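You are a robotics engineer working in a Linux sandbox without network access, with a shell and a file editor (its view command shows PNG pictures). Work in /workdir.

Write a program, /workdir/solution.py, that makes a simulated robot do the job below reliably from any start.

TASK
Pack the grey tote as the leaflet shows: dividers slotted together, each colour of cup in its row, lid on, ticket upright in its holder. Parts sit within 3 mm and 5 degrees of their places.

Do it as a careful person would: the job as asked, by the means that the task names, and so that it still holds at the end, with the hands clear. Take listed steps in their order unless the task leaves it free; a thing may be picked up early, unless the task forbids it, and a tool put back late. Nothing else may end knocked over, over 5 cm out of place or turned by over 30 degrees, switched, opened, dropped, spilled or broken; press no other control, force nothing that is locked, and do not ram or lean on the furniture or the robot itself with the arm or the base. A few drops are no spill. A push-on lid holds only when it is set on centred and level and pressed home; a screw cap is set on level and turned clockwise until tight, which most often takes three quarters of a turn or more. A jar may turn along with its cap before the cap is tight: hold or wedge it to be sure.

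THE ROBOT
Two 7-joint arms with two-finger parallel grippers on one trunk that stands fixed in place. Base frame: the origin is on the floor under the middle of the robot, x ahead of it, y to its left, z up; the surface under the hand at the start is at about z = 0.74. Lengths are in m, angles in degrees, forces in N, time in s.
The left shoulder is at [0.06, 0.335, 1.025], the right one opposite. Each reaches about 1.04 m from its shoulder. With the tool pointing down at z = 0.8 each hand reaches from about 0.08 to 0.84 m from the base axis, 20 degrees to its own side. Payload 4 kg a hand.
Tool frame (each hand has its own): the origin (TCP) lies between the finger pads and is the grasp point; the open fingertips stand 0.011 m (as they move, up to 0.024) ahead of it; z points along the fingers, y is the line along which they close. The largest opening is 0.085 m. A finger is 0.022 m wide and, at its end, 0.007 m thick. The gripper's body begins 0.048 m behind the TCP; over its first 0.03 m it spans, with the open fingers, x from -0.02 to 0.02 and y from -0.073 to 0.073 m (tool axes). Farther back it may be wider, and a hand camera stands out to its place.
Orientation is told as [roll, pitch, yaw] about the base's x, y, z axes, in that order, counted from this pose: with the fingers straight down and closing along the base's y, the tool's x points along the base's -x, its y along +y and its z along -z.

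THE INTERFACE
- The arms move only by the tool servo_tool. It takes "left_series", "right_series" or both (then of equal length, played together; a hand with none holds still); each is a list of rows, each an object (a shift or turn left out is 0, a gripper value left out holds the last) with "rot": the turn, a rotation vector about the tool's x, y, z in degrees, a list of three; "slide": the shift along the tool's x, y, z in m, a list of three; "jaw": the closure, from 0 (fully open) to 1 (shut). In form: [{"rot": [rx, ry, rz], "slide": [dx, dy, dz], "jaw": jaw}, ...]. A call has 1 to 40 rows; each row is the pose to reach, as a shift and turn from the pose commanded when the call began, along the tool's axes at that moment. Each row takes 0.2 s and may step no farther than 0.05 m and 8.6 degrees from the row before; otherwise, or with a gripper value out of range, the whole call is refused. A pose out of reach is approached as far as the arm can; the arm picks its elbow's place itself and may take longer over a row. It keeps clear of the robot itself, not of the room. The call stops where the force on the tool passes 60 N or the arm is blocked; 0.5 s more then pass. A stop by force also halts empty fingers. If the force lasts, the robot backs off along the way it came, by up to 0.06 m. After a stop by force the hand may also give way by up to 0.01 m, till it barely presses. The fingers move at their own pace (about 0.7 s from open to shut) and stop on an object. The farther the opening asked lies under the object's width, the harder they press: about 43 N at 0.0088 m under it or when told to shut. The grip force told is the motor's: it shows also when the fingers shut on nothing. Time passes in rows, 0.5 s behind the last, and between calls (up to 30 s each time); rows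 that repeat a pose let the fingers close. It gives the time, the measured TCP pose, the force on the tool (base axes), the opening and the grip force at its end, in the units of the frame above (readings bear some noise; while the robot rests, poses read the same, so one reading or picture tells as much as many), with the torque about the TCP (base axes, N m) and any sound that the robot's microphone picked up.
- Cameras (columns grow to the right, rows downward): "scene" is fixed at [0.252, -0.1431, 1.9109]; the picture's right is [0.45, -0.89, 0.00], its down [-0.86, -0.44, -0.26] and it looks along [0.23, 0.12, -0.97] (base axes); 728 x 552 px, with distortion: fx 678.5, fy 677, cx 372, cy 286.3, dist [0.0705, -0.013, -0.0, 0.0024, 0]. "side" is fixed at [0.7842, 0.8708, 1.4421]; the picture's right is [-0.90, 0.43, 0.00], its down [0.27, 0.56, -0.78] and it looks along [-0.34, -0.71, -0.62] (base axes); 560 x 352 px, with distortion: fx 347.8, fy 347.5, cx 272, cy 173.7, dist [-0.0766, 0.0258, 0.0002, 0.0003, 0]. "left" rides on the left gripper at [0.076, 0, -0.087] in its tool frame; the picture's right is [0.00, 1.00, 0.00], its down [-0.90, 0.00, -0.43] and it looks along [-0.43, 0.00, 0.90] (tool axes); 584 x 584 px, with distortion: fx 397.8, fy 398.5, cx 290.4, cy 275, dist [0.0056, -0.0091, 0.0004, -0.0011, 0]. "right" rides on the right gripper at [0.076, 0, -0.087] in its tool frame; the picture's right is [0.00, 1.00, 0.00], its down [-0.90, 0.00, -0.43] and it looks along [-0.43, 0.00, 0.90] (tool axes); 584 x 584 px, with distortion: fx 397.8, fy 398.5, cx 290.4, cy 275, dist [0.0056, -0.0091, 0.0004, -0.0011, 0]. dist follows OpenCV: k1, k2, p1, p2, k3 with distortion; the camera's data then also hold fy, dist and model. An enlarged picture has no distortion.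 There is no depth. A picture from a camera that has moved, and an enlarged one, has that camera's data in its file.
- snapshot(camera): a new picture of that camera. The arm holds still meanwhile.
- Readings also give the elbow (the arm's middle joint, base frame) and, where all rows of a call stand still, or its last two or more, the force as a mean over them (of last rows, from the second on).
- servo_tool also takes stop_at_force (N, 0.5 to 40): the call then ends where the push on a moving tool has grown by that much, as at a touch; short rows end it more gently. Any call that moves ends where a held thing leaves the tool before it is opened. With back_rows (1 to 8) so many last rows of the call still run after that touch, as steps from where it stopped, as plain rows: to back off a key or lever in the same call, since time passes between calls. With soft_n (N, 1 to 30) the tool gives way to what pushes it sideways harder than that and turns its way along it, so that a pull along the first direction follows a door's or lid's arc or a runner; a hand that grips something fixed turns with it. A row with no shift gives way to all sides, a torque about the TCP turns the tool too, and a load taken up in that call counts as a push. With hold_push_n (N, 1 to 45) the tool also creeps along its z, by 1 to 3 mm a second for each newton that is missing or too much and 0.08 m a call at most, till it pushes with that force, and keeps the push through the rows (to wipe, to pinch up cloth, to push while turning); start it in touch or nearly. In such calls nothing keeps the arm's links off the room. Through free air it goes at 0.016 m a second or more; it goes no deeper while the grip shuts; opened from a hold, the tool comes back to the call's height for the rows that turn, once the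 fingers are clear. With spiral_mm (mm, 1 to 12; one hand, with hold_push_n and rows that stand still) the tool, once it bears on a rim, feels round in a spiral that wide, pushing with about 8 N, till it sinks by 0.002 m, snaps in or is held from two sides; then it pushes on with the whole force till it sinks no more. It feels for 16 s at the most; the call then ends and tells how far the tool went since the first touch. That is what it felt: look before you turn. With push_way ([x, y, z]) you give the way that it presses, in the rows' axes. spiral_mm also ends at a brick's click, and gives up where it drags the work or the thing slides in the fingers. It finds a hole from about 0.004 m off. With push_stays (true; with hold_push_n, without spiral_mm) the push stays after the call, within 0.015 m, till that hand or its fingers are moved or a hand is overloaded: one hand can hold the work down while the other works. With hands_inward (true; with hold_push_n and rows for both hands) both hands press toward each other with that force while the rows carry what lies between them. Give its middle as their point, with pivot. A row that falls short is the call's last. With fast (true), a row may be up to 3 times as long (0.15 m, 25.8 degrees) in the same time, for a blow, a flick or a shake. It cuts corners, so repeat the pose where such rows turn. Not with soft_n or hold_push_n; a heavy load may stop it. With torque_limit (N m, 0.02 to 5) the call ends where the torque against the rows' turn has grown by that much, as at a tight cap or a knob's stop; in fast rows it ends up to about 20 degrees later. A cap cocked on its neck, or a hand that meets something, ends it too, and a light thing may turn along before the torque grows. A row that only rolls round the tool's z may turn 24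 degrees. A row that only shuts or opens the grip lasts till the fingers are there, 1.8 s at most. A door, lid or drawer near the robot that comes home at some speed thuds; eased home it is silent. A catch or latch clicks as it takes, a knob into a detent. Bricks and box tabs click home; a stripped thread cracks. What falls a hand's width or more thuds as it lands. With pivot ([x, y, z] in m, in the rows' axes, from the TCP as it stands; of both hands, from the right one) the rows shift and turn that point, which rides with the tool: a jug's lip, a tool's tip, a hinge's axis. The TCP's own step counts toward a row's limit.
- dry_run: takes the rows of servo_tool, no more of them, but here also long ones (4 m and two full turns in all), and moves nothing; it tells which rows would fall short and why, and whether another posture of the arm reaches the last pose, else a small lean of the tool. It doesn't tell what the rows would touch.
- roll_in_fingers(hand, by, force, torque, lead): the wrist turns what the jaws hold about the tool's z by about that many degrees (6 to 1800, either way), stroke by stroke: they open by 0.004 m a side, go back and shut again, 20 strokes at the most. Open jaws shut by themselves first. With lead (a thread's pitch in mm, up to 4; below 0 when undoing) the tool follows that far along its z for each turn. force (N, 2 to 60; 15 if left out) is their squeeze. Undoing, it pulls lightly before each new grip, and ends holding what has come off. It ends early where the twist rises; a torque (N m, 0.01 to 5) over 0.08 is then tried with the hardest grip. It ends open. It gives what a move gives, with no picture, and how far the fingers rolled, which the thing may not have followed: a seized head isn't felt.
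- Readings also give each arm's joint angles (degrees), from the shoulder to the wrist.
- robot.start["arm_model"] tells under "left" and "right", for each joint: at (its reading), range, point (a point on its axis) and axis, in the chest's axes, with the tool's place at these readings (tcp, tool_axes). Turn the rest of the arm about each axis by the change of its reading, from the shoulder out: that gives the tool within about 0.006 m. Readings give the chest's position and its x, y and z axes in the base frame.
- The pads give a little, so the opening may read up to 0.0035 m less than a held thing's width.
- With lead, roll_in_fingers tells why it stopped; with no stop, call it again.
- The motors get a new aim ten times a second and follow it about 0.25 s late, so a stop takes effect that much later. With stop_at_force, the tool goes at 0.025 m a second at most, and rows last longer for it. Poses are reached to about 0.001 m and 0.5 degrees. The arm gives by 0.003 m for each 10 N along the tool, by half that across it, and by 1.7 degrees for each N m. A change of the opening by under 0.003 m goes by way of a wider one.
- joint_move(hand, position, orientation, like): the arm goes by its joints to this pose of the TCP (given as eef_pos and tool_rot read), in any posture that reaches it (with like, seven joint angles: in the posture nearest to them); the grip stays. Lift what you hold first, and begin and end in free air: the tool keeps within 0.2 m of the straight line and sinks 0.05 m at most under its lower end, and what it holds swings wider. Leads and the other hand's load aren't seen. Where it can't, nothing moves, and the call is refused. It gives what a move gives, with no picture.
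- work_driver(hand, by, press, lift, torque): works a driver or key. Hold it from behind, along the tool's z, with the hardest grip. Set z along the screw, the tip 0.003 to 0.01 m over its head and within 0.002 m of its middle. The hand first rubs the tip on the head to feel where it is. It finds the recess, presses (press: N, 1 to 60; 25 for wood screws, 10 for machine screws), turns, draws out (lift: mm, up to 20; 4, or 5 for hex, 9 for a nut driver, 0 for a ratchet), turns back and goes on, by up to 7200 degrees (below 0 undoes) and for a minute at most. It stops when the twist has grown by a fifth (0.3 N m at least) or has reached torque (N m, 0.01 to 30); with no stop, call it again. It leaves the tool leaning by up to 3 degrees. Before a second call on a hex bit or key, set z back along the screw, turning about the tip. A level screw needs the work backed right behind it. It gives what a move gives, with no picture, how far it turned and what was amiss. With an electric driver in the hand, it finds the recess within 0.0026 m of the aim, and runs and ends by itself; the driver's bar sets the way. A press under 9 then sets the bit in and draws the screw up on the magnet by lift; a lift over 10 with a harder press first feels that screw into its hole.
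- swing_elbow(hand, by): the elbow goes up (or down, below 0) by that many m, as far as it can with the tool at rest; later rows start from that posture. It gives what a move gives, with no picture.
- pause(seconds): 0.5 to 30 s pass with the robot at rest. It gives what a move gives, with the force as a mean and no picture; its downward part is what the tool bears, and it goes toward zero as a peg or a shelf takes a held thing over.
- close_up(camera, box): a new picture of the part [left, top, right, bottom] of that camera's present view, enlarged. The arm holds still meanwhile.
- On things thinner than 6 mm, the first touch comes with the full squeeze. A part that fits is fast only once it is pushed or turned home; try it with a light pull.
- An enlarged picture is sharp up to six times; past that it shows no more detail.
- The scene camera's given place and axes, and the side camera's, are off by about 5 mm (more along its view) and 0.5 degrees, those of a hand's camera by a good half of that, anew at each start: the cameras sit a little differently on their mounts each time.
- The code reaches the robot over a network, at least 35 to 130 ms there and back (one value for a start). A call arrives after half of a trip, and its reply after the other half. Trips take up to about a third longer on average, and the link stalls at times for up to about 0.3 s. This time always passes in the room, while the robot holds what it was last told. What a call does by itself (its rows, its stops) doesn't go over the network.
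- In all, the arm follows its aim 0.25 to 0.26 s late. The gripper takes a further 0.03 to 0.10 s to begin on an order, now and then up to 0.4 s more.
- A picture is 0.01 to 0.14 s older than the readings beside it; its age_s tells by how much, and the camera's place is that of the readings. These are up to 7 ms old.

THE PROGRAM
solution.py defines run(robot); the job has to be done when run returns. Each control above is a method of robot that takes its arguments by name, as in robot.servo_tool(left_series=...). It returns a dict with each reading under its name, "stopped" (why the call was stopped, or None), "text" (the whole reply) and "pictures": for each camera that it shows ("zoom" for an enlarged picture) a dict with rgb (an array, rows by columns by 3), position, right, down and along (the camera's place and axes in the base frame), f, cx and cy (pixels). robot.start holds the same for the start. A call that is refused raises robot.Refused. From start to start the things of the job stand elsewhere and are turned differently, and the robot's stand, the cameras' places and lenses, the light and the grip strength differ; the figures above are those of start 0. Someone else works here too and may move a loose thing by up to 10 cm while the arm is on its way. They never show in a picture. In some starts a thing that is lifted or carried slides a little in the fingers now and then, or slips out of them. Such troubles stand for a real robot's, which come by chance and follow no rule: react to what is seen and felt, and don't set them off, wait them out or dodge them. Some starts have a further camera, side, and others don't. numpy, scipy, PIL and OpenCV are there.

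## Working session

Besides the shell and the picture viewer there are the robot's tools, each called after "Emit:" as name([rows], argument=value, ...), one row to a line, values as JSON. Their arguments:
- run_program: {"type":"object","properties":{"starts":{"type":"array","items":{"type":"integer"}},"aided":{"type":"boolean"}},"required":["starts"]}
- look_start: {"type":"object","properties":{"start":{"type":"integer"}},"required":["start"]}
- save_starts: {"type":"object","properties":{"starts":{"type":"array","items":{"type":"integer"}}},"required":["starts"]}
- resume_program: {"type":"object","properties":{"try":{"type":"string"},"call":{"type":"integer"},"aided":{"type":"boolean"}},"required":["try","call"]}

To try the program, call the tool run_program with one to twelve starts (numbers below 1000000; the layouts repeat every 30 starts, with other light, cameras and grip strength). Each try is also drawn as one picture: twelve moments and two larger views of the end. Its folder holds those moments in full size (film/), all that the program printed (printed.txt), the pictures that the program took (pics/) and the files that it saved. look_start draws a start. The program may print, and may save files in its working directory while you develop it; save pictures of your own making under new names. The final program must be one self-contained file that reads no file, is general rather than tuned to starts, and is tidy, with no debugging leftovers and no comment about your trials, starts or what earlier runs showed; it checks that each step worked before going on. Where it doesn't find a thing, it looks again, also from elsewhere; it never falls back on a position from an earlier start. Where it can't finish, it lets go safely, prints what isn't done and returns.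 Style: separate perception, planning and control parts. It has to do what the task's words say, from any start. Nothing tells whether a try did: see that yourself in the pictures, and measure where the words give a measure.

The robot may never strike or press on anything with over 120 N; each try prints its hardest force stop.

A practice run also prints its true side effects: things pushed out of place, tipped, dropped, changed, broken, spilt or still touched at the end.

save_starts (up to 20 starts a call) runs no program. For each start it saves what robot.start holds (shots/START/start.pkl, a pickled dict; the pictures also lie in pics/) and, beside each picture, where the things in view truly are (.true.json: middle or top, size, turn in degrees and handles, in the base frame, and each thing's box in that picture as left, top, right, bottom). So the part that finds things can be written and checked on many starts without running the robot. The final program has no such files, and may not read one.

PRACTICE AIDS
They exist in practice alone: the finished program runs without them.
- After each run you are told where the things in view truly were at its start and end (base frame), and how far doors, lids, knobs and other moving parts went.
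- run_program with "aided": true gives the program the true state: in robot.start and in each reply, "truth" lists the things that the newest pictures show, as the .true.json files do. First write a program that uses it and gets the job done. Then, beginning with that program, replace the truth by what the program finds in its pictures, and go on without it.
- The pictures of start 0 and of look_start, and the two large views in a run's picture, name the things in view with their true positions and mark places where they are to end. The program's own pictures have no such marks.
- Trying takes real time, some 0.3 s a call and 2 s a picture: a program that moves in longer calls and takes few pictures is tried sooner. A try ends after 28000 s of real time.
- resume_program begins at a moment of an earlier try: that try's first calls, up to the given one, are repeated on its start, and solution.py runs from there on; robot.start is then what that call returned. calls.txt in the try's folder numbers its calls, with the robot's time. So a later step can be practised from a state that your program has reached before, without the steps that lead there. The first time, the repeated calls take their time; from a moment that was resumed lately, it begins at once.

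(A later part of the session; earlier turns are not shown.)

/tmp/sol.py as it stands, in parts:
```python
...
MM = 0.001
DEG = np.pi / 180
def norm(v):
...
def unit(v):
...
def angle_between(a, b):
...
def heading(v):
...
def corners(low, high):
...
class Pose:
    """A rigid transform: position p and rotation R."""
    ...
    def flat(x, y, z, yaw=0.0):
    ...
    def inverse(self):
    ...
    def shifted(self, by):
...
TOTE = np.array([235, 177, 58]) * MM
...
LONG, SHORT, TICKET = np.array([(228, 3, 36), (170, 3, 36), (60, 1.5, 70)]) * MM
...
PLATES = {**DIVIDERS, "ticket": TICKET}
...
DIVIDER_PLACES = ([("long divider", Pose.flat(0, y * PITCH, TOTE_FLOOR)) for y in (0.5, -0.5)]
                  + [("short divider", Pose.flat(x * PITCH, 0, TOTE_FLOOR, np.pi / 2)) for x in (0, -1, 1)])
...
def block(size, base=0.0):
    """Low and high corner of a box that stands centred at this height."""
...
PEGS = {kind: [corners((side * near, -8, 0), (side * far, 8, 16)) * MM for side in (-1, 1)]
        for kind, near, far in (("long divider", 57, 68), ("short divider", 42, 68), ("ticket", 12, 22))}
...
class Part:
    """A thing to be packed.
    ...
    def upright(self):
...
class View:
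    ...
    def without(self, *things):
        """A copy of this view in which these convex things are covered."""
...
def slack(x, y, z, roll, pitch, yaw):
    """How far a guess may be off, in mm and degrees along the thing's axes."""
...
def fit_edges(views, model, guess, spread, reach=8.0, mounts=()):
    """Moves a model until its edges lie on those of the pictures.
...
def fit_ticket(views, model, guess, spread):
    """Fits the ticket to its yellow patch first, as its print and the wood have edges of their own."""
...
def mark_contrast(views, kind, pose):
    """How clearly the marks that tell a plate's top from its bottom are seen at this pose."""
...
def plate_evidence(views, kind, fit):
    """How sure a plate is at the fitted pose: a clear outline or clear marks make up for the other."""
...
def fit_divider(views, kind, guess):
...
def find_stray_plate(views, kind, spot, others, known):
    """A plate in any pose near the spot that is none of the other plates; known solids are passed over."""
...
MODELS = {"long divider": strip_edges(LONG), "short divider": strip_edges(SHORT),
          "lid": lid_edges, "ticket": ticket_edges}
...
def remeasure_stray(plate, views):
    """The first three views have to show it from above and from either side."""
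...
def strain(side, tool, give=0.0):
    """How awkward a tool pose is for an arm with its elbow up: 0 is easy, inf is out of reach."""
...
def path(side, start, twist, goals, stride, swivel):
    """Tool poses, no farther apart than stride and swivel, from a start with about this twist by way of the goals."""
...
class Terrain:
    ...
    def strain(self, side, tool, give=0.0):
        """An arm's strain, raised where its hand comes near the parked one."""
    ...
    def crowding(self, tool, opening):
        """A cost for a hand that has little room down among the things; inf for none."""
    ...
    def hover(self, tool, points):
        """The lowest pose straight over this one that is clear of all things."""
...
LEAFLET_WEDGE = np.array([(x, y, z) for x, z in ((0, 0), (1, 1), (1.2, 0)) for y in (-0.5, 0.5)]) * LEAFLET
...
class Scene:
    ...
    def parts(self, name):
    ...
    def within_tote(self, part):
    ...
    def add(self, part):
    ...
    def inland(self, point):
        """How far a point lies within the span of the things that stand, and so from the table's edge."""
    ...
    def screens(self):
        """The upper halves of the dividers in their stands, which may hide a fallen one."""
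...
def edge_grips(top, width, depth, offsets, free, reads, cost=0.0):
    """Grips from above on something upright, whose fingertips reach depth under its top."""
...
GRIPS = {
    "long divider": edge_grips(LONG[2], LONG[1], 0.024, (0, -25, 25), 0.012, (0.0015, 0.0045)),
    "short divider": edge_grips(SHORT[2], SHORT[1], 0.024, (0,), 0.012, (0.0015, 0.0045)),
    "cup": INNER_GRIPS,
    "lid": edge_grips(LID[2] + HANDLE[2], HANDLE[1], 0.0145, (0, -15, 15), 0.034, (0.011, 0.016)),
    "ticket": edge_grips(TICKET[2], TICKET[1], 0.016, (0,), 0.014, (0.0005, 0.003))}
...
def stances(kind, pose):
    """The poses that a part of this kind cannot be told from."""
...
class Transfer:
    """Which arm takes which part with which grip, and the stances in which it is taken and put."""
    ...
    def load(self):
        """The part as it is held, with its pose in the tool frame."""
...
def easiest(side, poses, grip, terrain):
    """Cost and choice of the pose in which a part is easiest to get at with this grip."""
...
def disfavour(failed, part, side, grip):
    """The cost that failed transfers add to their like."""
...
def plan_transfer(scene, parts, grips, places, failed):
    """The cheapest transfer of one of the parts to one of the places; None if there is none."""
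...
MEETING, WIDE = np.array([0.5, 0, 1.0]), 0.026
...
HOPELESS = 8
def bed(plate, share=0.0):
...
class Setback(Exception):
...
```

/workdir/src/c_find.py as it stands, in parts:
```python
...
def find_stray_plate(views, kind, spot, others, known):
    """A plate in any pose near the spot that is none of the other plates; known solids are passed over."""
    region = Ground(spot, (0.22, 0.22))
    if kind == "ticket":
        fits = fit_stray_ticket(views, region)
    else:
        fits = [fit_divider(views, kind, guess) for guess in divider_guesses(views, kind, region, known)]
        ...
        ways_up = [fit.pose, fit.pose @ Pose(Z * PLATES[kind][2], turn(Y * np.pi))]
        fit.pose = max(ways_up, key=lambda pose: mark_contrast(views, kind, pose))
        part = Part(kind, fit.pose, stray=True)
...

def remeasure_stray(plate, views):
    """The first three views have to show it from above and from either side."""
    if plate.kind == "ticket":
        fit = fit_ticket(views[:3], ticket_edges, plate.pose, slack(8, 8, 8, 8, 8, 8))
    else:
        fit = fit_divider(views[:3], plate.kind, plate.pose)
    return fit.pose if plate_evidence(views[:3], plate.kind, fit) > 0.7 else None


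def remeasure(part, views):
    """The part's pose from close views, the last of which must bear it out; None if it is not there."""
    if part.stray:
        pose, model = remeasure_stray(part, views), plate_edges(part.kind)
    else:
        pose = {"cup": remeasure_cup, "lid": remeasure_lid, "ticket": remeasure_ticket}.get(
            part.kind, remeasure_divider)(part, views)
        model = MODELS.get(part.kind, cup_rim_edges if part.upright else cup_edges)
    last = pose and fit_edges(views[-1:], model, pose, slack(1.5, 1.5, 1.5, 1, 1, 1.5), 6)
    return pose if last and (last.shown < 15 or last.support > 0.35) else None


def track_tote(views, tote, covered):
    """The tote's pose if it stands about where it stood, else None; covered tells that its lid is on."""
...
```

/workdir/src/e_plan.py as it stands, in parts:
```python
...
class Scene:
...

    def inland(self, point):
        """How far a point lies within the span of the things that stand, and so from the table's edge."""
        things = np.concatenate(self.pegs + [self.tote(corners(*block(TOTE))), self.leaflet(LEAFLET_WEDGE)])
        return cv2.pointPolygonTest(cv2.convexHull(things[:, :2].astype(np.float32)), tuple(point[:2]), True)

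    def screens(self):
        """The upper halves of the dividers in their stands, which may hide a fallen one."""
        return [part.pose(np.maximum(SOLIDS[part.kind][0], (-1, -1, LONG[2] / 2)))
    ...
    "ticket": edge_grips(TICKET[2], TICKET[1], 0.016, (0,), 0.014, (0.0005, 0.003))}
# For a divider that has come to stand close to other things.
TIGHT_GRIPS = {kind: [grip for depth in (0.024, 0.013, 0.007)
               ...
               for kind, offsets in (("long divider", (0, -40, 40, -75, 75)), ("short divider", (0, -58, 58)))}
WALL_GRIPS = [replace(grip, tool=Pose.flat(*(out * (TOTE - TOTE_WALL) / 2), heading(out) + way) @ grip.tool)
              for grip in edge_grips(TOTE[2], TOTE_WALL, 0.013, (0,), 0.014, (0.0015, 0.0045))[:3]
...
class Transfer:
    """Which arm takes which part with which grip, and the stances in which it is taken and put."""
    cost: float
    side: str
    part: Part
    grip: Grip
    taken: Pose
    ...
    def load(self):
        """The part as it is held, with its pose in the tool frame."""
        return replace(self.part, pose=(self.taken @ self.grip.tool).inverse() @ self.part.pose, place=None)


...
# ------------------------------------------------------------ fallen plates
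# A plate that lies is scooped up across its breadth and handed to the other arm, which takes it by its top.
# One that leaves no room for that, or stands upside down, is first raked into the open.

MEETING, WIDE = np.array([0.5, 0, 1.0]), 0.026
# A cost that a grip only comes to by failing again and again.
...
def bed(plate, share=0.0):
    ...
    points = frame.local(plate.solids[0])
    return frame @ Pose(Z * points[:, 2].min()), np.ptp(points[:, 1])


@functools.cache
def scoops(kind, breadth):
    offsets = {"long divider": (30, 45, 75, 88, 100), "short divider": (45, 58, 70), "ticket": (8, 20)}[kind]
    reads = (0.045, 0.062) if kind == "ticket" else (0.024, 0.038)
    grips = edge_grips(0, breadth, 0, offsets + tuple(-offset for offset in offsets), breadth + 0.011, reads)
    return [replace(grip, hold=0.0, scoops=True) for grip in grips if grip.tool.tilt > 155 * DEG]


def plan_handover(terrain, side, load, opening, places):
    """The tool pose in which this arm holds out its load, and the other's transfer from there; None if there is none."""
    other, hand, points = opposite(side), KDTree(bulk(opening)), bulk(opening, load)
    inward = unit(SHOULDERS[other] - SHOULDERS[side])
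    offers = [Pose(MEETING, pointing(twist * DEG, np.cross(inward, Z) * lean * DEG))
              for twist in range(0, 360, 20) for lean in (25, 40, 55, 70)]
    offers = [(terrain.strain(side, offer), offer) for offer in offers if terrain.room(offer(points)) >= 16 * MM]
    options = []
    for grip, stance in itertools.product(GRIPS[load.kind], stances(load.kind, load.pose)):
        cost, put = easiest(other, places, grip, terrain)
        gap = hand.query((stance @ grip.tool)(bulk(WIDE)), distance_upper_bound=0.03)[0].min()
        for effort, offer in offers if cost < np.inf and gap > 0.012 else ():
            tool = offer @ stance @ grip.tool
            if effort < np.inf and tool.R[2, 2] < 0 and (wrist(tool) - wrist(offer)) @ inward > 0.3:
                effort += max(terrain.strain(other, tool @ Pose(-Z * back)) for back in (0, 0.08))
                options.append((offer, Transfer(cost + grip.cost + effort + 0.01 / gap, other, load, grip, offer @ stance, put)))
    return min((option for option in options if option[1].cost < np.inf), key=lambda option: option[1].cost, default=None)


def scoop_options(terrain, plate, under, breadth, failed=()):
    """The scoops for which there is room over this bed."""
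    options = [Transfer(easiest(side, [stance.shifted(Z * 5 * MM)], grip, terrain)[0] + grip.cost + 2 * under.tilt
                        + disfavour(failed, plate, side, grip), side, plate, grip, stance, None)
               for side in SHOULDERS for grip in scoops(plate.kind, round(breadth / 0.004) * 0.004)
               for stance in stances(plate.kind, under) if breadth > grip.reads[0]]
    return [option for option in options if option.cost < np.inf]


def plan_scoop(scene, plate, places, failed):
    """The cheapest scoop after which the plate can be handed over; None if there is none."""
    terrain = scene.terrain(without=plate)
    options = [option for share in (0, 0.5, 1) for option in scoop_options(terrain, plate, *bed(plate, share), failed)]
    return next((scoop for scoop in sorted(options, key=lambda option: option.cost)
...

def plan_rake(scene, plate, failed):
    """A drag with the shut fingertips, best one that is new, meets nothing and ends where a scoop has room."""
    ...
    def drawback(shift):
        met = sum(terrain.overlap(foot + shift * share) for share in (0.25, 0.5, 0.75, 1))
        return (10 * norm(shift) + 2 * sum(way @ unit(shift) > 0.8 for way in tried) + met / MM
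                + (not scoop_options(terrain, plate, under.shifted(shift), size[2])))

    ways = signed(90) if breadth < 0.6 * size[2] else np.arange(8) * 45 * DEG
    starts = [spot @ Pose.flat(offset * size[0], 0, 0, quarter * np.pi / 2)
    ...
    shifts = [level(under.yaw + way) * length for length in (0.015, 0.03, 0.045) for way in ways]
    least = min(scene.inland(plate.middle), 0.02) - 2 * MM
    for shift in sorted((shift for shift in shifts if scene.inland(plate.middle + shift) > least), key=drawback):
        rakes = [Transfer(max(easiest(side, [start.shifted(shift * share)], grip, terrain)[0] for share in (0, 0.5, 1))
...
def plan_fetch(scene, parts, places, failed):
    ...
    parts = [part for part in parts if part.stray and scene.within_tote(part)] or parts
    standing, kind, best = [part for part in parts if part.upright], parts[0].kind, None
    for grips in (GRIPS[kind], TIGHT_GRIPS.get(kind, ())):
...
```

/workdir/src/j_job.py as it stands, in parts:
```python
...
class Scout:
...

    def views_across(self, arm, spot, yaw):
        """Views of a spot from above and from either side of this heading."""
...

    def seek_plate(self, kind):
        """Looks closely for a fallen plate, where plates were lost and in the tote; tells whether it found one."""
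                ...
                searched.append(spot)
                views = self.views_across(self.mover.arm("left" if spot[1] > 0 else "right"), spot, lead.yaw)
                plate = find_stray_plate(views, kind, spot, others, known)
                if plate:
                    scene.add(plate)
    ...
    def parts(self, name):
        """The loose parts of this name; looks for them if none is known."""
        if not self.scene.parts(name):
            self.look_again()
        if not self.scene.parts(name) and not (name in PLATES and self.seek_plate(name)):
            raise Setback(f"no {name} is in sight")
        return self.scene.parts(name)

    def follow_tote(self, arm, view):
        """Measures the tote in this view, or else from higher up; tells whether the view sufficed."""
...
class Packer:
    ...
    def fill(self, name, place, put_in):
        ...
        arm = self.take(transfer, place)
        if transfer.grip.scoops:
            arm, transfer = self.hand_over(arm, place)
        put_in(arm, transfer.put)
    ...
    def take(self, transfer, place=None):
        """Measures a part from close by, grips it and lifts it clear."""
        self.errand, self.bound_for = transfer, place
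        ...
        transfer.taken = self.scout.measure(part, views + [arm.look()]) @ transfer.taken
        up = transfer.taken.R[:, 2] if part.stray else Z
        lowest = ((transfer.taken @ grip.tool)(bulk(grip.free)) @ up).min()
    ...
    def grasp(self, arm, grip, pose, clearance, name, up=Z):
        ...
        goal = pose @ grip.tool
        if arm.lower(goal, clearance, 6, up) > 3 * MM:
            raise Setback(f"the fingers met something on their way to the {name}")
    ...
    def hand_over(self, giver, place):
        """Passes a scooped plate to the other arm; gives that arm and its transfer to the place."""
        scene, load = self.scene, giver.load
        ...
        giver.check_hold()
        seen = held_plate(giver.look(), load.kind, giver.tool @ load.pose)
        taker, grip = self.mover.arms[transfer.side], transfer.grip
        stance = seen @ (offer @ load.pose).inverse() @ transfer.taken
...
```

```bash
cd /workdir; cat src/g_control.py; cat dev/x_slips.py; cat dev/build.sh dev/sum.sh dev/ev.sh
```

```text
# ================================================================== control


class Setback(Exception):
    """A step went wrong; the scene has to be looked at again before going on."""


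class Lost(Setback):
    """What the hand held has left it."""


def jaw_for(opening):
    """The closure that gives this opening."""
    return float(np.interp(opening / MM, (0, 13, 16.7, 25.5, 34.4, 55.5, 59.5, 85), (1, 0.845, 0.8, 0.7, 0.6, 0.35, 0.3, 0)))


class Arm:
    """One arm: its readings, its moves and its camera.

    Rows count from the commanded pose, which is not told; aim estimates it. Each
    move ends with an error of its own, so aim takes over only a share of that.
    """

    def __init__(self, robot, side):
        self.robot, self.side, self.mount = robot, side, Mount()
        self.load, self.grip = None, None
        self.read(robot.start)
        self.aim = self.tool

    def read(self, reply):
        def value(name):
            return reply[f"{self.side}_{name}"]

        axes = Rotation.from_euler("xyz", value("tool_rot"), degrees=True).as_matrix()
        self.tool = Pose(value("eef_pos"), axes @ DOWN)
        self.opening, self.force = value("width"), np.array(value("wrist_force"))
        self.elbow, self.joints = np.array(value("elbow")), np.array(value("joint angles")) * DEG
        roll = self.joints[6]
        self.twist = bearing(self.side, self.tool) + np.pi + (-roll if self.side == "left" else roll)

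    @property
    def sag(self):
        """How far the elbow has swung away from straight up, about the line from shoulder to wrist."""
        way = unit(wrist(self.tool) - SHOULDERS[self.side])
        return angle_between(np.cross(way, self.elbow - SHOULDERS[self.side]), np.cross(way, Z))

    @property
    def wound(self):
        """Whether the arm is twisted in itself, which brings its joints to their stops early."""
        return np.abs(self.joints[[0, 2, 4]]).max() > 95 * DEG

    @property
    def bulk(self):
        return bulk(self.opening, self.load)

    def order(self, control, **arguments):
        try:
            reply = control(**arguments)
        except self.robot.Refused as refusal:
            raise Setback(f"the {self.side} arm refused: {refusal}") from None
        self.read(reply)
        return reply

    def send(self, rows, **options):
        """Plays rows; tells why they were stopped, if they were."""
        reply = self.order(self.robot.servo_tool, **{f"{self.side}_series": rows}, **options)
        if reply["stopped"] or "hold_push_n" in options:
            self.aim = self.tool
        if self.load and "left the tool" in (reply["stopped"] or ""):
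            raise (Setback if self.holds() else Lost)(f"the {self.load.name} slipped in the fingers")
        return reply["stopped"]

    def follow(self, goals, stride, swivel, opening=None, **options):
        poses = list(path(self.side, self.aim, self.twist, goals, stride, swivel))
        for first in range(0, len(poses), 16):
            if len(poses) > 9 and not options and self.sag > 20 * DEG:
                self.raise_elbow()
            steps = [self.aim.step_to(pose) for pose in poses[first:first + 16]]
            rows = [{"slide": step[:3].tolist(), "rot": (step[3:] / DEG).tolist()} for step in steps]
            if opening is not None:
                rows[0]["jaw"] = jaw_for(opening)
            stopped = self.send(rows, **options)
            if stopped:
                return stopped
            self.aim = self.aim @ Pose.of(steps[-1])
        error = self.aim.step_to(self.tool)
        self.aim = self.aim @ Pose.of(error * (1 if norm(error[:3]) > 0.012 else 0.4 if len(poses) == 1 else 0.15))
        return None

    def move(self, *goals, stride=0.035, opening=None, within=0.02):
        """Moves through free air by way of these poses."""
        stopped = self.follow(goals, stride, 7 * DEG, opening)
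        if not stopped and norm(self.tool.p - goals[-1].p) > 0.012:
            self.raise_elbow()
            stopped = self.follow(goals[-1:], 0.01, 3 * DEG)
        if stopped or norm(self.tool.p - goals[-1].p) > within:
            raise Setback(f"the {self.side} arm did not get there: {stopped or 'it fell short'}")

    def feel(self, goal, force, stride=0.005):
        """Moves slowly to the goal; tells whether it met this force on the way."""
        return bool(self.follow([goal], stride, 3 * DEG, stop_at_force=force))

    def settle(self, goal, within=0.6 * MM):
        """Corrects what is left of the last move's error."""
        for _ in range(6):
            error = self.tool.step_to(goal)
            if norm(error[:3] @ self.tool.R[:2].T) < within and norm(error[:3]) < 2 * within \
                    and norm(error[3:]) < 0.3 * DEG:
                break
            self.move(goal, stride=0.005)

    def lower(self, goal, clearance, force, up=Z):
        """Comes straight down on the goal, slowly over the last stretch; gives the height that is left."""
        above = goal.shifted(up * clearance)
        self.move(above, stride=0.012)
        self.settle(above, MM)
        self.feel(goal, force, 0.02)
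        return (self.tool.p - goal.p) @ up

    def thread(self, goal, way, span, within):
        """Feels for a narrow opening just under the load, up to span mm either way; tells whether it sank in."""
        height = self.tool.p[2] + 2 * MM
        for offset in [0] + sorted(range(-span, span + 1), key=abs):
            aim = goal.shifted(way * offset * MM)
            self.settle(Pose((*aim.p[:2], height), aim.R), 0.5 * MM)
            if not self.feel(aim.shifted(Z * (height - aim.p[2] - 8 * MM)), 3.5, 2 * MM):
                self.feel(aim, 5, 3 * MM)
            if self.tool.p[2] - goal.p[2] < within:
                return True
            height = self.tool.p[2] + 3 * MM
        return False

    def press(self, force, rows=6):
        """Presses straight down, then eases off; gives the height reached."""
        down = -Z @ self.tool.R
        self.send([{"slide": [0, 0, 0]}] * rows, hold_push_n=force, push_way=down.tolist())
        reached = self.tool.p[2]
        self.send([{"slide": (-down * force * 0.5 * MM).tolist()}])
        return reached

    def drag(self, by, force):
        """Moves level while it presses down."""
        rows = [{"slide": (by @ self.aim.R * share).tolist()} for share in np.linspace(0.1, 1, 10)]
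        self.send(rows, hold_push_n=force, push_way=(-Z @ self.aim.R).tolist())

    def set_fingers(self, opening):
        self.send([{"jaw": jaw_for(opening)}])

    def holds(self):
        return self.grip is not None and self.grip.reads[0] < self.opening < self.grip.reads[1]

    def may_hold(self):
        """Fingers that are spread within a cup can give way, so their opening does not prove that it is gone."""
        return self.load is not None and (self.holds() or self.grip.sunk > 0)

    def check_hold(self):
        if not self.may_hold():
            raise Lost(f"the {self.load.name} is not in the fingers")

    def raise_elbow(self):
        self.order(self.robot.swing_elbow, hand=self.side, by=0.15)

    def unwind(self):
        angles = Rotation.from_matrix(self.tool.R @ DOWN).as_euler("xyz", degrees=True)
        self.order(self.robot.joint_move, hand=self.side, position=self.tool.p.tolist(), orientation=angles.tolist(),
                   like=[0, 5, 0, 110, 0, 65, 0])
        self.aim = self.tool

    def look(self):
        picture = self.robot.snapshot(camera=self.side)["pictures"][self.side]
        return View(picture, self.mount, self.opening, self.grip.sunk if self.load else 0.0)


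class Mover:
    """Takes the arms about the scene, clear of what stands in it."""

    def __init__(self, robot, scene):
        self.scene = scene
        self.arms = {side: Arm(robot, side) for side in SHOULDERS}

    def arm(self, side):
        """The arm of this side, ready to work and with the other one out of its way."""
        if self.arms[side].wound and not self.arms[side].load:
            self.park(self.arms[side])
        self.park(self.arms[opposite(side)])
        return self.arms[side]

    def arm_at(self, spot):
        """The arm whose hand is nearest to this spot, with the other one out of its way."""
        return self.arm(min(self.arms, key=lambda side: norm((self.arms[side].tool.p - spot)[:2])))

    def park(self, arm):
        if norm(arm.tool.p - PARKS[arm.side].p) > 0.03:
            self.travel(arm, [PARKS[arm.side]])
            if arm.wound and not arm.load:
                arm.unwind()

    def lift(self, arm, spare=0.0):
        """Raises the hand until it and its load are clear of all things, with this height to spare."""
        clear = self.scene.terrain().hover(arm.tool, arm.bulk).shifted(Z * spare)
        if clear.p[2] > arm.tool.p[2] + 8 * MM:
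            arm.move(clear, stride=0.012)

    def travel(self, arm, goals, opening=None, within=0.02):
        """Goes to the first of the goals to which there is a clear way."""
        terrain = self.scene.terrain()
        points = arm.bulk if opening is None else np.concatenate([arm.bulk, bulk(opening)])
        if not terrain.room(arm.tool(points)):
            arm.move(terrain.hover(arm.tool, points), stride=0.012)
        for goal in itertools.islice(goals, 4):
            way = route(arm.side, arm.tool, arm.twist, goal, terrain, points)
            if way:
                return arm.move(*way, opening=opening, within=within)
        raise Setback(f"the {arm.side} arm has no clear way")

    def hover(self, arm, tool, opening=None, peek=0.0):
        """Goes over the pose; if it can, by peek along the tool's x from there."""
        terrain, points = self.scene.terrain(), arm.bulk if opening is None else bulk(opening)
        self.travel(arm, (terrain.hover(tool @ Pose(X * shift), points) for shift in (peek, 0)), opening)

    def look_at(self, arm, target, distance, slant=(0, 0, 0), twists=None, opening=None):
        points = arm.bulk if opening is None else bulk(opening)
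        self.travel(arm, viewpoints(arm.side, arm.tool, np.array(target), distance, self.scene.terrain(),
                                    points, slant, twists), opening, 0.08)
        return arm.look()

# ---- development only: plates only, each dropped once
_steps, _take, _dropped = Packer.steps, Packer.take, set()
Packer.steps = lambda s: [(n, f) for n, f in _steps(s) if 'cup' not in n and 'lid' not in n]
def _take2(s, t, place=None):
    arm = _take(s, t, place)
    if id(place) not in _dropped:
        _dropped.add(id(place)); rng = np.random.default_rng([int(arm.robot.start['left_eef_pos'][0] * 1e4), len(_dropped)])
        mode = rng.choice(['straight', 'aside', 'tilted', 'way'], p=[.15, .25, .35, .25]); log('INJECT', mode)
        tool = arm.aim
        if mode != 'straight': tool = tool.shifted(np.append(rng.normal(0, 0.015, 2), 0))
        if mode == 'way': tool = tool.shifted((s.scene.tote.p - tool.p) * (1, 1, 0) * rng.uniform(0.2, 0.6))
        if mode in ('tilted', 'way'): tool = tool @ Pose(R=turn(X * rng.choice([-1, 1]) * rng.uniform(8, 25) * DEG + Z * rng.normal(0, 4) * DEG))
        try: s.mover.hover(arm, tool)
        except Setback: pass
        arm.set_fingers(0.03); raise Lost('injected')
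    return arm
Packer.take = _take2
#!/bin/bash
# usage: dev/build.sh [extra.py]  -> solution.py
cd /workdir; cat src/*.py "$@" > solution.py; python3 -m py_compile solution.py && rm -rf __pycache__ && wc -l solution.py
#!/bin/bash
# usage: dev/sum.sh run   -> short digest of each try
for d in /workdir/runs/$1_start*; do f=$d/log.txt
echo "== $(basename $d) $(tail -1 $f | cut -c1-60) takes $(grep -c TAKE $f) sweeps $(( $(grep -c 'look.*sweep' $f) / 8 )) | $(tail -1 $d/printed.txt | cut -c1-70)"
grep "REGROUP\|SOUND\|THREAD\|Traceback\|Error" $f | sed 's/\].*SOUND/] SOUND/' | cut -c1-110 | head -${N:-8}
done
#!/bin/bash
# usage: dev/ev.sh run start [fromcall] -> events
grep -E "STEP|INJECT|SEEK|RAKE|HANDOVER|REGROUP|TAKE|SOUND|END|LOWER left ([4-9]|[1-9][0-9])|GRIP|HELDPLATE${X}" /workdir/runs/$1_start$2/log.txt | awk -v f=${3:-0} '{n=substr($1,2)+0; if(n>=f) print}' | sed 's/\].*SOUND/] SOUND/; s/ divider//g; s/ t=[0-9]* cpu.*//; s/ free / f/; s/ pitch / p/; s/ on their way.*//' | cut -c1-105 | head -${N:-50}
```

```bash
cd /workdir; cp -r src src_024; cat dev/ed.py; cat dev/t_fetch.py; cat dev/x_debug.py
```

```text
def sub(f,a,b):
    import glob
    f=glob.glob(f'/workdir/src/{f}_*.py')[0] if len(f)==1 else f
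    s=open(f).read(); assert s.count(a)==1,(f,a,s.count(a)); open(f,'w').write(s.replace(a,b))
def between(f,a,b,new):
    """replace from the start of a up to (not including) b"""
    import glob
    f=glob.glob(f'/workdir/src/{f}_*.py')[0] if len(f)==1 else f
    s=open(f).read(); assert s.count(a)==1,(f,a,s.count(a)); i=s.index(a); k=s.index(b,i+1) if b else len(s); open(f,'w').write(s[:i]+new+s[k:])
import sys; sys.path.insert(0,'/workdir/dev')
from t_seek import *
def desc(t):
    if not t: return None
    what='rake' if t.grip in RAKES else 'scoop' if t.grip.scoops else 'top'
    return f"{what} {t.part.name} stray={t.part.stray} {t.side} cost {t.cost:.1f} grip {t.grip.tool.p*1000} "+(f"{(t.put.p-t.taken.p)*1000}" if what=='rake' else '')
for run,s,i,kind in (('023',122,22,'long divider'),('023',123,22,'long divider'),('023',147,22,'long divider'),('022',147,22,'long divider'),('022',122,22,'long divider'),('023',140,46,'short divider'),('023',125,96,'ticket'),('022',141,22,'long divider')):
    f=f'/tmp/c_{run}_{s}_{i}.pkl'
    if not os.path.exists(f):
        vs,p=solve(run,s,i,kind); pickle.dump((p.pose.p,p.pose.R),open(f,'wb'))
    p=Part(kind,Pose(*pickle.load(open(f,'rb'))),stray=True); R=replay(run,s); sc=R[i].scene
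    sc.pegs=[q.pose(x) for q in R[20].scene.loose if q.kind in PLATES for x in PEGS[q.kind]]; sc.add(p)
    place={'long divider':DIVIDER_PLACES[0][1],'short divider':DIVIDER_PLACES[2][1],'ticket':TICKET_PLACE}[kind]
    print(run,s,show(p.pose))
    for k in range(3):
        t0=time.time(); t=plan_fetch(sc,sc.parts(kind),stances(kind,sc.tote@place),[]); print('   ',desc(t),f'{time.time()-t0:.0f}s')
        if not t or t.part.stray: break
        sc.remove(t.part)


# ---- development only
import pickle, time, traceback
_log = open('log.txt', 'w'); _data = []; _n = [0]; _t0 = time.time(); _job = [None]
np.set_printoptions(precision=1, suppress=True, linewidth=200)
def log(*a): print(f'[{_n[0]}]', *a, file=_log, flush=True)
def _fmt(p): return f'{p.p*1000} yaw {p.yaw/DEG:.1f} tilt {p.tilt/DEG:.1f}'
_K = np.array([1e3, 1e3, 1e3, 57.3, 57.3, 57.3])
_fp = find_packed
def find_packed(part, views, place):
    r = _fp(part, views, place); log('PACKED', part.name, r and place.step_to(r) * _K); return r
_hc = held_cup
def held_cup(view, expected):
    r = _hc(view, expected); log('HELD', None if r is expected else expected.step_to(r) * _K); return r
class _Robot:
    def __init__(s, r): s.r = r; s.start = r.start; s.Refused = r.Refused
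    def __getattr__(s, name):
        f = getattr(s.r, name)
        def call(**k):
            d = f(**k); _n[0] += 1
            if name != 'snapshot':
                side = k.get('hand') or ('left' if 'left_series' in k else 'right'); rows = k.get(side + '_series', [])
                w = np.array(d[side + '_eef_pos']) - WRIST * (Rotation.from_euler('xyz', d[side + '_tool_rot'], degrees=True).as_matrix() @ DOWN)[:, 2] - SHOULDERS[side]
                e = np.array(d[side + '_elbow']) - SHOULDERS[side]; u = unit(w); dev = angle_between(e - u * (e @ u), Z - u * u[2]) / DEG
                log('  ', name[:5], side[0], len(rows), {a: b for a, b in k.items() if a in ('stop_at_force', 'hold_push_n')} or '', np.array(d[side + '_eef_pos']) * 1000, f"w{d[side+'_width']*1000:.1f} el{dev:.0f} F", np.array(d[side + '_wrist_force']), 'J', [round(j) for j in d[side + '_joint angles']], f'L{norm(w)*1000:.0f}', 'STOP ' + d['stopped'][:75] if d['stopped'] else '', ' '.join('SOUND ' + l[:90] for l in d['text'].split('\n') if any(w in l.lower() for w in ('sound', 'click', 'thud', 'heard'))))
            return d
        return call
_look = Arm.look
def _look2(s):
    v = _look(s); stack = [f.name for f in traceback.extract_stack()[:-1] if f.name not in ('run', '_run', '<module>', 'wrapped', '_run_code', '_run_module_as_main', 'run_path', '_run_module_code', 'look_at', 'attempt', 'main', 'serve') and 'solution' in f.filename][-4:]
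    _data.append(dict(call=_n[0], side=s.side, p=s.tool.p, R=s.tool.R, opening=s.opening, mount=(s.mount.error.p, s.mount.error.R), known=s.mount.known, tag='/'.join(stack), sunk=s.grip.sunk if s.load else 0.0,
                      scene=_dump(_job[0].scene), load=s.load and (s.load.kind, s.load.pose.p, s.load.pose.R)))
    pickle.dump(_data, open('data.pkl', 'wb')); log('   look', len(_data) - 1, s.side[0], _data[-1]['tag']); return v
Arm.look = _look2
def _dump(sc):
    P = lambda p: p and (p.p, p.R)
    return dict(tote=P(sc.tote), leaflet=P(sc.leaflet), border=sc.border, loose=[(q.kind, P(q.pose), q.colour) for q in sc.loose], packed=[(q.kind, P(q.pose), q.colour, P(q.place)) for q in sc.packed])
def _wrap(cls, name, before=None, after=None):
    f = getattr(cls, name)
    def wrapped(*a, **k):
        if before: before(*a, **k)
        try: r = f(*a, **k)
        except Setback as e:
            if not hasattr(e, 'seen'): e.seen = 1; log('SETBACK', name, e)
            raise
        if after: after(r, *a, **k)
        return r
    setattr(cls, name, wrapped)
_wrap(Packer, '__init__', after=lambda r, s, robot: _job.__setitem__(0, s))
_wrap(Packer, 'take', lambda s, t, *a: log('TAKE', t.part.name, _fmt(t.part.pose), t.side, f'cost {t.cost:.2f} free {t.grip.free} pitch {np.arctan2(-t.grip.tool.R[0,2],-t.grip.tool.R[2,2])/DEG:.0f}'))
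_wrap(Scout, 'take_stock', after=lambda r, s, v: [log('STOCK', p.name, _fmt(p.pose)) for p in s.scene.loose] + [log('STOCK flats', len(s.scene.flats), 'cloth', len(s.scene.cloth), 'tote', _fmt(s.scene.tote))])
_wrap(Scout, 'measure', after=lambda r, s, p, v: log('MEASURE', p.name, _fmt(p.pose), 'shift', (p.pose.p - r.inverse()(p.pose.p)) * 1000))
_wrap(Scout, 'seek_plate', after=lambda r, s, k: log('SEEK', k, r and _fmt(s.scene.loose[-1].pose)))
_wrap(Packer, 'rake', lambda s, t: log('RAKE', t.side, _fmt(t.taken), (t.put.p - t.taken.p) * 1000))
_wrap(Packer, 'hand_over', lambda *a: log('HANDOVER'))
_hp = held_plate
def held_plate(view, kind, expected):
    r = _hp(view, kind, expected); log('HELDPLATE', None if r is expected else expected.step_to(r) * _K); return r
_wrap(Scene, 'move_tote', lambda s, p: log('TOTE', _fmt(p)))
_wrap(Arm, 'lower', after=lambda r, *a: log(f'LOWER left {r*1000:.1f}'))
_wrap(Arm, 'thread', after=lambda r, s, g, *a: log(f'THREAD {r} left {(s.tool.p[2]-g.p[2])*1000:.1f}'))
_wrap(Arm, 'set_fingers', after=lambda r, s, o, **k: s.grip and o == s.grip.hold and log(f'GRIP {s.opening*1000:.1f}'))
_wrap(Packer, 'attempt', lambda s, name, step: log('STEP', name, f't={time.time()-_t0:.0f} cpu={time.process_time():.0f}'))
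_wrap(Packer, 'regroup', lambda s, t: log('REGROUP', t))
_wrap(Packer, 'tamp', after=lambda r, s, d: log('TAMP', _fmt(d.pose)))
_wrap(Arm, 'press', after=lambda r, *a: log(f'PRESS {r*1000:.1f}'))
_run = run
def run(robot):
    try: _run(_Robot(robot))
    except Exception: traceback.print_exc(file=_log); _log.flush(); raise
    log('END', f't={time.time()-_t0:.0f} cpu={time.process_time():.0f}')
```

```bash
cd /workdir; cat > /tmp/e1.py <<'EOF'
import sys; sys.path.insert(0,'/workdir/dev')
from ed import *
# --- perception
sub('c','''    """A plate in any pose near the spot that is none of the other plates; known solids are passed over."""
''','''    """A plate in any pose near the spot that is none of the other plates; known solids are passed over.

    Its marks tell which way up it lies; the steeper it stands, the likelier it has kept its top up.
    """
''')
sub('c','key=lambda pose: mark_contrast(views, kind, pose))','key=lambda pose: mark_contrast(views, kind, pose) + 2 * pose.R[2, 2] ** 3)')
between('c','def remeasure_stray','def track_tote','''def remeasure_stray(plate, views):
    """The views have to show it from above and from either side."""
    if plate.kind == "ticket":
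        fit = fit_ticket(views, ticket_edges, plate.pose, slack(8, 8, 8, 8, 8, 8))
    else:
        fit = fit_divider(views, plate.kind, plate.pose)
    return fit.pose if plate_evidence(views, plate.kind, fit) > 0.7 else None


def remeasure(part, views):
    """The part's pose from close views, the last of which must bear it out; None if it is not there."""
    if part.stray:
        return remeasure_stray(part, views)
    pose = {"cup": remeasure_cup, "lid": remeasure_lid, "ticket": remeasure_ticket}.get(
        part.kind, remeasure_divider)(part, views)
    model = MODELS.get(part.kind, cup_rim_edges if part.upright else cup_edges)
    last = pose and fit_edges(views[-1:], model, pose, slack(1.5, 1.5, 1.5, 1, 1, 1.5), 6)
    return pose if last and (last.shown < 15 or last.support > 0.35) else None


''')
# --- planning
between('e','# For a divider that has come to stand close','WALL_GRIPS = ','')
sub('e','''        return replace(self.part, pose=(self.taken @ self.grip.tool).inverse() @ self.part.pose, place=None)
''','''        askew = self.taken.inverse() @ self.part.pose if self.grip.scoops else Pose()
        return replace(self.part, pose=self.grip.tool.inverse() @ askew, place=None)
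''')
sub('e','''    """Which arm takes which part with which grip, and the stances in which it is taken and put."""
''','''    """Which arm takes which part with which grip, and the stances in which it is taken and put.

    Without put, the part is to be handed to the other arm.
    """
''')
between('e','    def inland(self, point):','    def screens(self)','''    def inland(self, point):
        """How far a point lies within the span of the things that stand, and so from the table's edge."""
        things = self.pegs + [self.tote(corners(*block(TOTE))), self.leaflet(LEAFLET_WEDGE)]
        things = np.concatenate(things + [np.reshape(self.flats, (-1, 3))])
        return cv2.pointPolygonTest(cv2.convexHull(things[:, :2].astype(np.float32)), tuple(point[:2]), True)

''')
between('e','# A plate that lies is scooped','MEETING, WIDE','''# A divider that leans is pinched upright. A plate that lies is scooped up across its breadth and handed to
# the other arm, which takes it by its top. One that leaves no room for either is first raked into the open.

''')
between('e','@functools.cache\ndef scoops','def plan_handover','''@functools.cache
def pinches(kind, free, depths):
    """Grips all along the top of a divider."""
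    offsets = {"long divider": (0, 40, -40, 75, -75, 100, -100), "short divider": (0, 58, -58, 72, -72)}.get(kind, ())
    return [grip for depth in depths
            for grip in edge_grips(LONG[2], LONG[1], depth, offsets, free, (0.0015, 0.0045), 0.02 / depth)]


@functools.cache
def scoops(kind, breadth):
    """Grips across a plate that covers this breadth; there are none if it is too steep to stay between the pads."""
    full, offsets = {"long divider": (LONG[2], (30, 45, 75, 88, 100)), "short divider": (SHORT[2], (45, 58, 70, 80)),
                     "ticket": (TICKET[0], (8, 20))}[kind]
    grips = edge_grips(0, breadth, 0, offsets + tuple(-offset for offset in offsets), breadth + 0.011,
                       (0.7 * full, full + 2 * MM))
    return [replace(grip, hold=0.0, scoops=True) for grip in grips if grip.tool.tilt > 155 * DEG and breadth > 0.85 * full]


def holds_on(plate):
    """The frames in which a plate may be taken hold of, each with its grips."""
    kind, (under, breadth) = plate.kind, bed(plate)
    if plate.upright:
        yield plate.pose, pinches(kind, 0.0095, (0.024, 0.013, 0.007))
    if 10 * DEG < plate.pose.tilt < 55 * DEG:
        yield under, pinches(kind, breadth + 0.008, (0.031, 0.024))
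    yield under, scoops(kind, breadth)
    for share in (0.5, 1):
        sloping, breadth = bed(plate, share)
        if 15 * DEG * share < angle_between(sloping.R[:, 2], under.R[:, 2]) < 45 * DEG:
            yield sloping, scoops(kind, breadth)


def roomy(terrain, plate, frame, grips, failed=()):
    """Transfers that begin with those of the grips for which there is room in this frame."""
    options = [Transfer(easiest(side, [stance.shifted(Z * 5 * MM * grip.scoops)], grip, terrain)[0] + grip.cost
                        + 2 * frame.tilt + disfavour(failed, plate, side, grip), side, plate, grip, stance, None)
               for side in SHOULDERS for grip in grips for stance in stances(plate.kind, frame)]
    return [option for option in options if option.cost < np.inf]


''')
sub('e','''    return frame @ Pose(Z * points[:, 2].min()), np.ptp(points[:, 1])
''','''    return frame @ Pose(Z * points[:, 2].min()), round(np.ptp(points[:, 1]), 3)
''')
between('e','def scoop_options','def plan_rake','''def plan_salvage(scene, plate, places, failed):
    """The cheapest hold on a plate with which it can be put in or else handed over; None if there is none."""
    terrain = scene.terrain(without=plate)
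    options = [option for frame, grips in holds_on(plate) for option in roomy(terrain, plate, frame, grips, failed)]
    for option in sorted(options, key=lambda option: option.cost)[:50]:
        side, grip = option.side, option.grip
        option.put = None if grip.scoops else easiest(side, places, grip, terrain)[1]
        if option.put or plan_handover(terrain, side, option.load, np.mean(grip.reads), places):
            return option
    return None


''')
sub('e','''        return (10 * norm(shift) + 2 * sum(way @ unit(shift) > 0.8 for way in tried) + met / MM
                + (not scoop_options(terrain, plate, under.shifted(shift), size[2])))
''','''        return (10 * norm(shift) + 2 * sum(way @ unit(shift) > 0.8 for way in tried) + met / MM
                + 30 * max(0, 0.02 - scene.inland(plate.middle + shift))
                + (not roomy(terrain, plate, under.shifted(shift), scoops(plate.kind, size[2]))))
''')
sub('e','''    least = min(scene.inland(plate.middle), 0.02) - 2 * MM
''','''    least = min(scene.inland(plate.middle), -0.05)
''')
between('e','''    standing, kind, best = [part for part in parts if part.upright]''',None,'''    best = plan_transfer(scene, [part for part in parts if part.upright], GRIPS[parts[0].kind], places, failed)
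    plates = sorted((part for part in parts if part.kind in PLATES), key=lambda plate: plate.pose.tilt)
    plans = [(plan_salvage, plate) for plate in plates] + [(plan_rake, plate) for plate in plates if plate.stray]
    for plan, plate in plans:
        if best is None or best.cost > HOPELESS:
            best = plan(scene, plate, places, failed) or best
    return best
''')
between('e','    plates = sorted((part for part in parts if part.kind in PLATES)',None,'''    for plate in sorted((part for part in parts if part.kind in PLATES), key=lambda plate: plate.pose.tilt):
        if best is None or best.cost > HOPELESS:
            best = plan_salvage(scene, plate, places, failed) or best
    for plate in (part for part in parts if part.stray):
        if best is None or best.cost > HOPELESS:
            best = plan_rake(scene, plate, failed) or best
    return best
''')
# --- job
between('j','    def views_across','    def seek_plate','''    def views_across(self, spot, yaw):
        """Views of a spot from above and from either side of this heading."""
        arm, pose = self.mover.arm("left" if spot[1] > 0 else "right"), Pose.flat(*spot, yaw)
        views = [self.mover.look_at(arm, spot, 0.3, towards(arm.side, pose, Y) * slant, broadside(pose))
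                 for slant in (0, 0.55, -0.45)]
        return [view.without(*self.scene.screens()) for view in views]

''')
sub('j','''                views = self.views_across(self.mover.arm("left" if spot[1] > 0 else "right"), spot, lead.yaw)
                plate = find_stray_plate(views, kind, spot, others, known)
''','''                plate = find_stray_plate(self.views_across(spot, lead.yaw), kind, spot, others, known)
''')
sub('j','''        """The loose parts of this name; looks for them if none is known."""
''','''        """The loose parts of this name; looks for them if none is known, and measures stray ones anew."""
''')
sub('j','''            raise Setback(f"no {name} is in sight")
''','''            raise Setback(f"no {name} is in sight")
        for plate in [part for part in self.scene.parts(name) if part.stray]:
            self.measure(plate, self.views_across(plate.middle, plate.pose.yaw))
''')
sub('j','''        if part.stray:
            return self.views_across(arm, part.middle, part.pose.yaw)
''','')
sub('j','''        if transfer.grip.scoops:
            arm, transfer = self.hand_over''','''        if transfer.put is None:
            arm, transfer = self.hand_over''')
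between('j','''        """Measures a part from close by, grips it and lifts it clear."""''','''        up = transfer.taken.R''','''        """Measures a part from close by, grips it and lifts it clear; a stray one has just been measured."""
        self.errand, self.bound_for = transfer, place
        arm, part, grip = self.mover.arm(transfer.side), transfer.part, transfer.grip
        if part.stray:
            self.mover.hover(arm, transfer.taken @ grip.tool, grip.free)
        else:
            views = self.scout.close_views(arm, part)
            if views:
                transfer.taken = self.scout.measure(part, views) @ transfer.taken
            self.mover.hover(arm, transfer.taken @ grip.tool, grip.free, PEEKS.get(part.kind, 0))
            transfer.taken = self.scout.measure(part, views + [arm.look()]) @ transfer.taken
''')
sub('j','''        if arm.lower(goal, clearance, 6, up) > 3 * MM:''','''        if arm.lower(goal, clearance, 6, up) > (8 * MM if grip.scoops else 3 * MM):''')
sub('j','''        """Passes a scooped plate to the other arm;''','''        """Passes a plate to the other arm;''')
sub('j','''        seen = held_plate(giver.look(), load.kind, giver.tool @ load.pose)
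''','''        seen = giver.tool @ load.pose
        if giver.grip.scoops:
            seen = held_plate(giver.look(), load.kind, seen)
''')
EOF
python3 /tmp/e1.py && dev/build.sh dev/x_debug.py dev/x_slips.py; sed -i "s/what='rake' if t.grip in RAKES else 'scoop' if t.grip.scoops else 'top'/what='rake' if t.grip in RAKES else 'scoop' if t.grip.scoops else f'top f{t.grip.free:.3f} direct={t.put is not None}'/" dev/t_fetch.py; head -20 dev/t.py; timeout 550 python3 dev/t_fetch.py
```

```text
2568 solution.py
"""helpers for offline tests of the src parts"""
import sys, glob, json, os, re, time
sys.path.insert(0,'/workdir/dev')
import numpy as np, cv2
from util import loadpic, truth, mont
src=''.join(open(f).read() for f in sorted(glob.glob('/workdir/src/*.py')))
open('/tmp/sol.py','w').write(src); sys.path.insert(0,'/tmp')
import importlib, sol
from sol import *
np.set_printoptions(precision=2,suppress=True,linewidth=160)
def mkview(png,mount=None,opening=0.085):
    v=View(loadpic(png),mount or Mount(),opening); v.name=png; return v
def draw(view,items=(),mask=True,scale=1):
    im=np.clip(view.rgb[:,:,::-1]*1.2,0,255).astype(np.uint8).copy()
    if mask: im[view.free<.5,2]=np.minimum(im[view.free<.5,2].astype(int)+50,255)
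    im=cv2.resize(im,None,fx=scale,fy=scale,interpolation=cv2.INTER_CUBIC)
    for it in items:
        pose,model=it[:2]; col=it[2] if len(it)>2 else (0,0,255)
        for u,v in (place_edges(view,pose,model)[1]+.5)*scale-.5:
            if 0<=u<im.shape[1]-1 and 0<=v<im.shape[0]-1: im[int(round(v)),int(round(u))]=col
023 122 [532.5 372.8 761.2] yaw 89.59 tilt 77.00
    top f0.009 direct=True long divider stray=False left cost 2.2 grip [ 0.   0.  47.5]  1s
    scoop long divider stray=True left cost 3.2 grip [-100.      0.     23.08]  1s
023 123 [615.4 314.3 747.4] yaw 86.30 tilt 0.11
    rake long divider stray=True left cost 1.1 grip [ 0.    0.   24.39] [44.91 -2.9   0.  ] 2s
023 147 [514.7 348.1 749.6] yaw 88.70 tilt 64.78
    top f0.012 direct=True long divider stray=False left cost 1.7 grip [ 0.   0.  36.5]  0s
    scoop long divider stray=True left cost 2.6 grip [-35.16   0.    25.45]  1s
022 147 [512.3 348.3 764.8] yaw -91.40 tilt 100.06
    top f0.012 direct=True long divider stray=False left cost 1.7 grip [ 0.   0.  36.5]  0s
    scoop long divider stray=True left cost 1.2 grip [30.    0.   23.08]  0s
022 122 [568.4 365.9 764.1] yaw 89.17 tilt 92.55
    top f0.009 direct=True long divider stray=False left cost 2.2 grip [ 0.   0.  47.5]  1s
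    scoop long divider stray=True left cost 1.1 grip [30.    0.   23.08]  1s
023 140 [485.3 412.1 755.9] yaw 88.34 tilt 7.68
    top f0.012 direct=True short divider stray=True left cost 2.0 grip [ 0.   0.  36.5]  0s
023 125 [522.  183.7 751.8] yaw -118.12 tilt 87.75
    scoop ticket stray=True left cost 1.6 grip [ 8.    0.   18.79]  1s
022 141 [457.9 212.1 783.4] yaw -101.35 tilt 178.20
    top f0.012 direct=True long divider stray=False left cost 0.8 grip [ 0.   0.  36.5]  0s
    rake long divider stray=True left cost 2.5 grip [-4.24  0.   24.02] [14.71 -2.95  0.  ] 1s
```

```bash
cd /workdir; cat > /tmp/q.py <<'EOF'
import sys; sys.path.insert(0,'/workdir/dev')
from t_seek import *
run,s,i,kind='023',123,22,'long divider'
p=Part(kind,Pose(*pickle.load(open(f'/tmp/c_{run}_{s}_{i}.pkl','rb'))),stray=True); R=replay(run,s); sc=R[i].scene
for q in R[20].scene.loose+sc.loose:
    if q.kind in PLATES: print(q.kind,show(q.pose))
sc.pegs=[q.pose(x) for q in R[20].scene.loose if q.kind in PLATES for x in PEGS[q.kind]]; sc.add(p)
print(show(sc.tote), sc.within_tote(p))
t=scene_t=sc.terrain(without=p)
for g in GRIPS[kind][:3]:
    for st in stances(kind,p.pose):
        print([ (round(t.strain(side,st@g.tool),2)) for side in SHOULDERS], t.crowding(st@g.tool,g.free))
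for side in SHOULDERS: print([round(easiest(side,stances(kind,sc.tote@DIVIDER_PLACES[0][1]),g,t)[0],1) for g in GRIPS[kind][::3]])
EOF
python3 /tmp/q.py; cat dev/t_seek.py
```

```text
long divider [628.6 311.  747.1] yaw 86.44 tilt 0.04
long divider [602.1 312.6 747.3] yaw 86.44 tilt 0.04
short divider [551.5 353.3 747.7] yaw 86.48 tilt 0.01
short divider [575.6 314.4 747.6] yaw 86.40 tilt 0.01
short divider [525.1 354.9 747.9] yaw 86.48 tilt 0.00
ticket [516.3 207.1 747.9] yaw 87.07 tilt 0.05
long divider [602.1 312.6 747.3] yaw 86.44 tilt 0.04
short divider [551.5 353.3 747.7] yaw 86.48 tilt 0.01
short divider [575.6 314.4 747.6] yaw 86.40 tilt 0.01
short divider [525.1 354.9 747.9] yaw 86.48 tilt 0.00
ticket [516.3 207.1 747.9] yaw 87.07 tilt 0.05
[566.7 -38.7 740. ] yaw -17.01 tilt 0.00 False
[np.float64(0.02), np.float64(inf)] inf
[0.0, np.float64(inf)] inf
[0.0, np.float64(inf)] inf
[0.0, np.float64(inf)] inf
[np.float64(0.06), np.float64(inf)] inf
[np.float64(0.01), np.float64(inf)] inf
[np.float64(0.4), np.float64(0.4), np.float64(0.4), np.float64(0.8), inf, inf, inf, inf, inf]
[0.3, 0.3, 0.3, 0.3, 0.3, np.float64(0.7), np.float64(1.0), np.float64(2.5), np.float64(1.5)]
"""finder on the views of recorded seek_plate calls: t_seek.py run start firstlook kind ..."""
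import sys; sys.path.insert(0,'/workdir/dev')
from t import *
def cases(run,s):
    d=pickle.load(open(f'/workdir/runs/{run}_start{s}/data.pkl','rb')); log=open(f'/workdir/runs/{run}_start{s}/log.txt').read().split('\n')
    out=[]; kind=None; pend=[]
    for l in log:
        m=re.search(r'TAKE (long divider|short divider|ticket)',l)
        if m: kind=m[1]
        m=re.search(r'look (\d+) . .*write_off/search/seek_plate/views_across',l)
        if m: pend.append(int(m[1]))
        if 'SEEK' in l and pend:
            out+=[(pend[i],kind,l.split('SEEK')[1]) for i in range(0,len(pend),3)]; pend=[]
    return out
def solve(run,s,i,kind,verbose=False):
    R=replay(run,s); vs=[R[i+j] for j in range(3)]; sc=vs[0].scene; vs=[v.without(*sc.screens()) for v in vs]
    others=[p for p in sc.loose+sc.packed if p.kind in DIVIDERS]
    known=[p.solids[0] for p in others]+[sc.tote(w[w[:,2]>0]) for w in TOTE_WALLS]
    c=vs[0].camera; ray=c.R@unit(np.array([0,-.22,1])); spot=c.p+ray*(TABLE+.02-c.p[2])/ray[2]
    if verbose:
        for g in divider_guesses(vs,kind,Ground(spot,(.22,.22)),known):
            f=fit_divider(vs,kind,g); f.support>.45 and print('   ',show(g),'->',show(f.pose),f'{f.support:.2f} {f.shown}',[round(float(mark_contrast(vs,kind,p)),2) for p in (f.pose,f.pose@Pose(Z*.036,turn(Y*np.pi)))])
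    return vs,find_stray_plate(vs,kind,spot,others,known)
if __name__=='__main__':
    ims=[]
    for a in sys.argv[1:]:
        run,s,*only=a.split(':')
        for i,kind,was in cases(run,s):
            if only and str(i) not in only: continue
            t=time.time(); vs,p=solve(run,s,i,kind,bool(only)); print(run,s,i,was,'=>',p and show(p.pose),f'{time.time()-t:.0f}s',flush=True)
```

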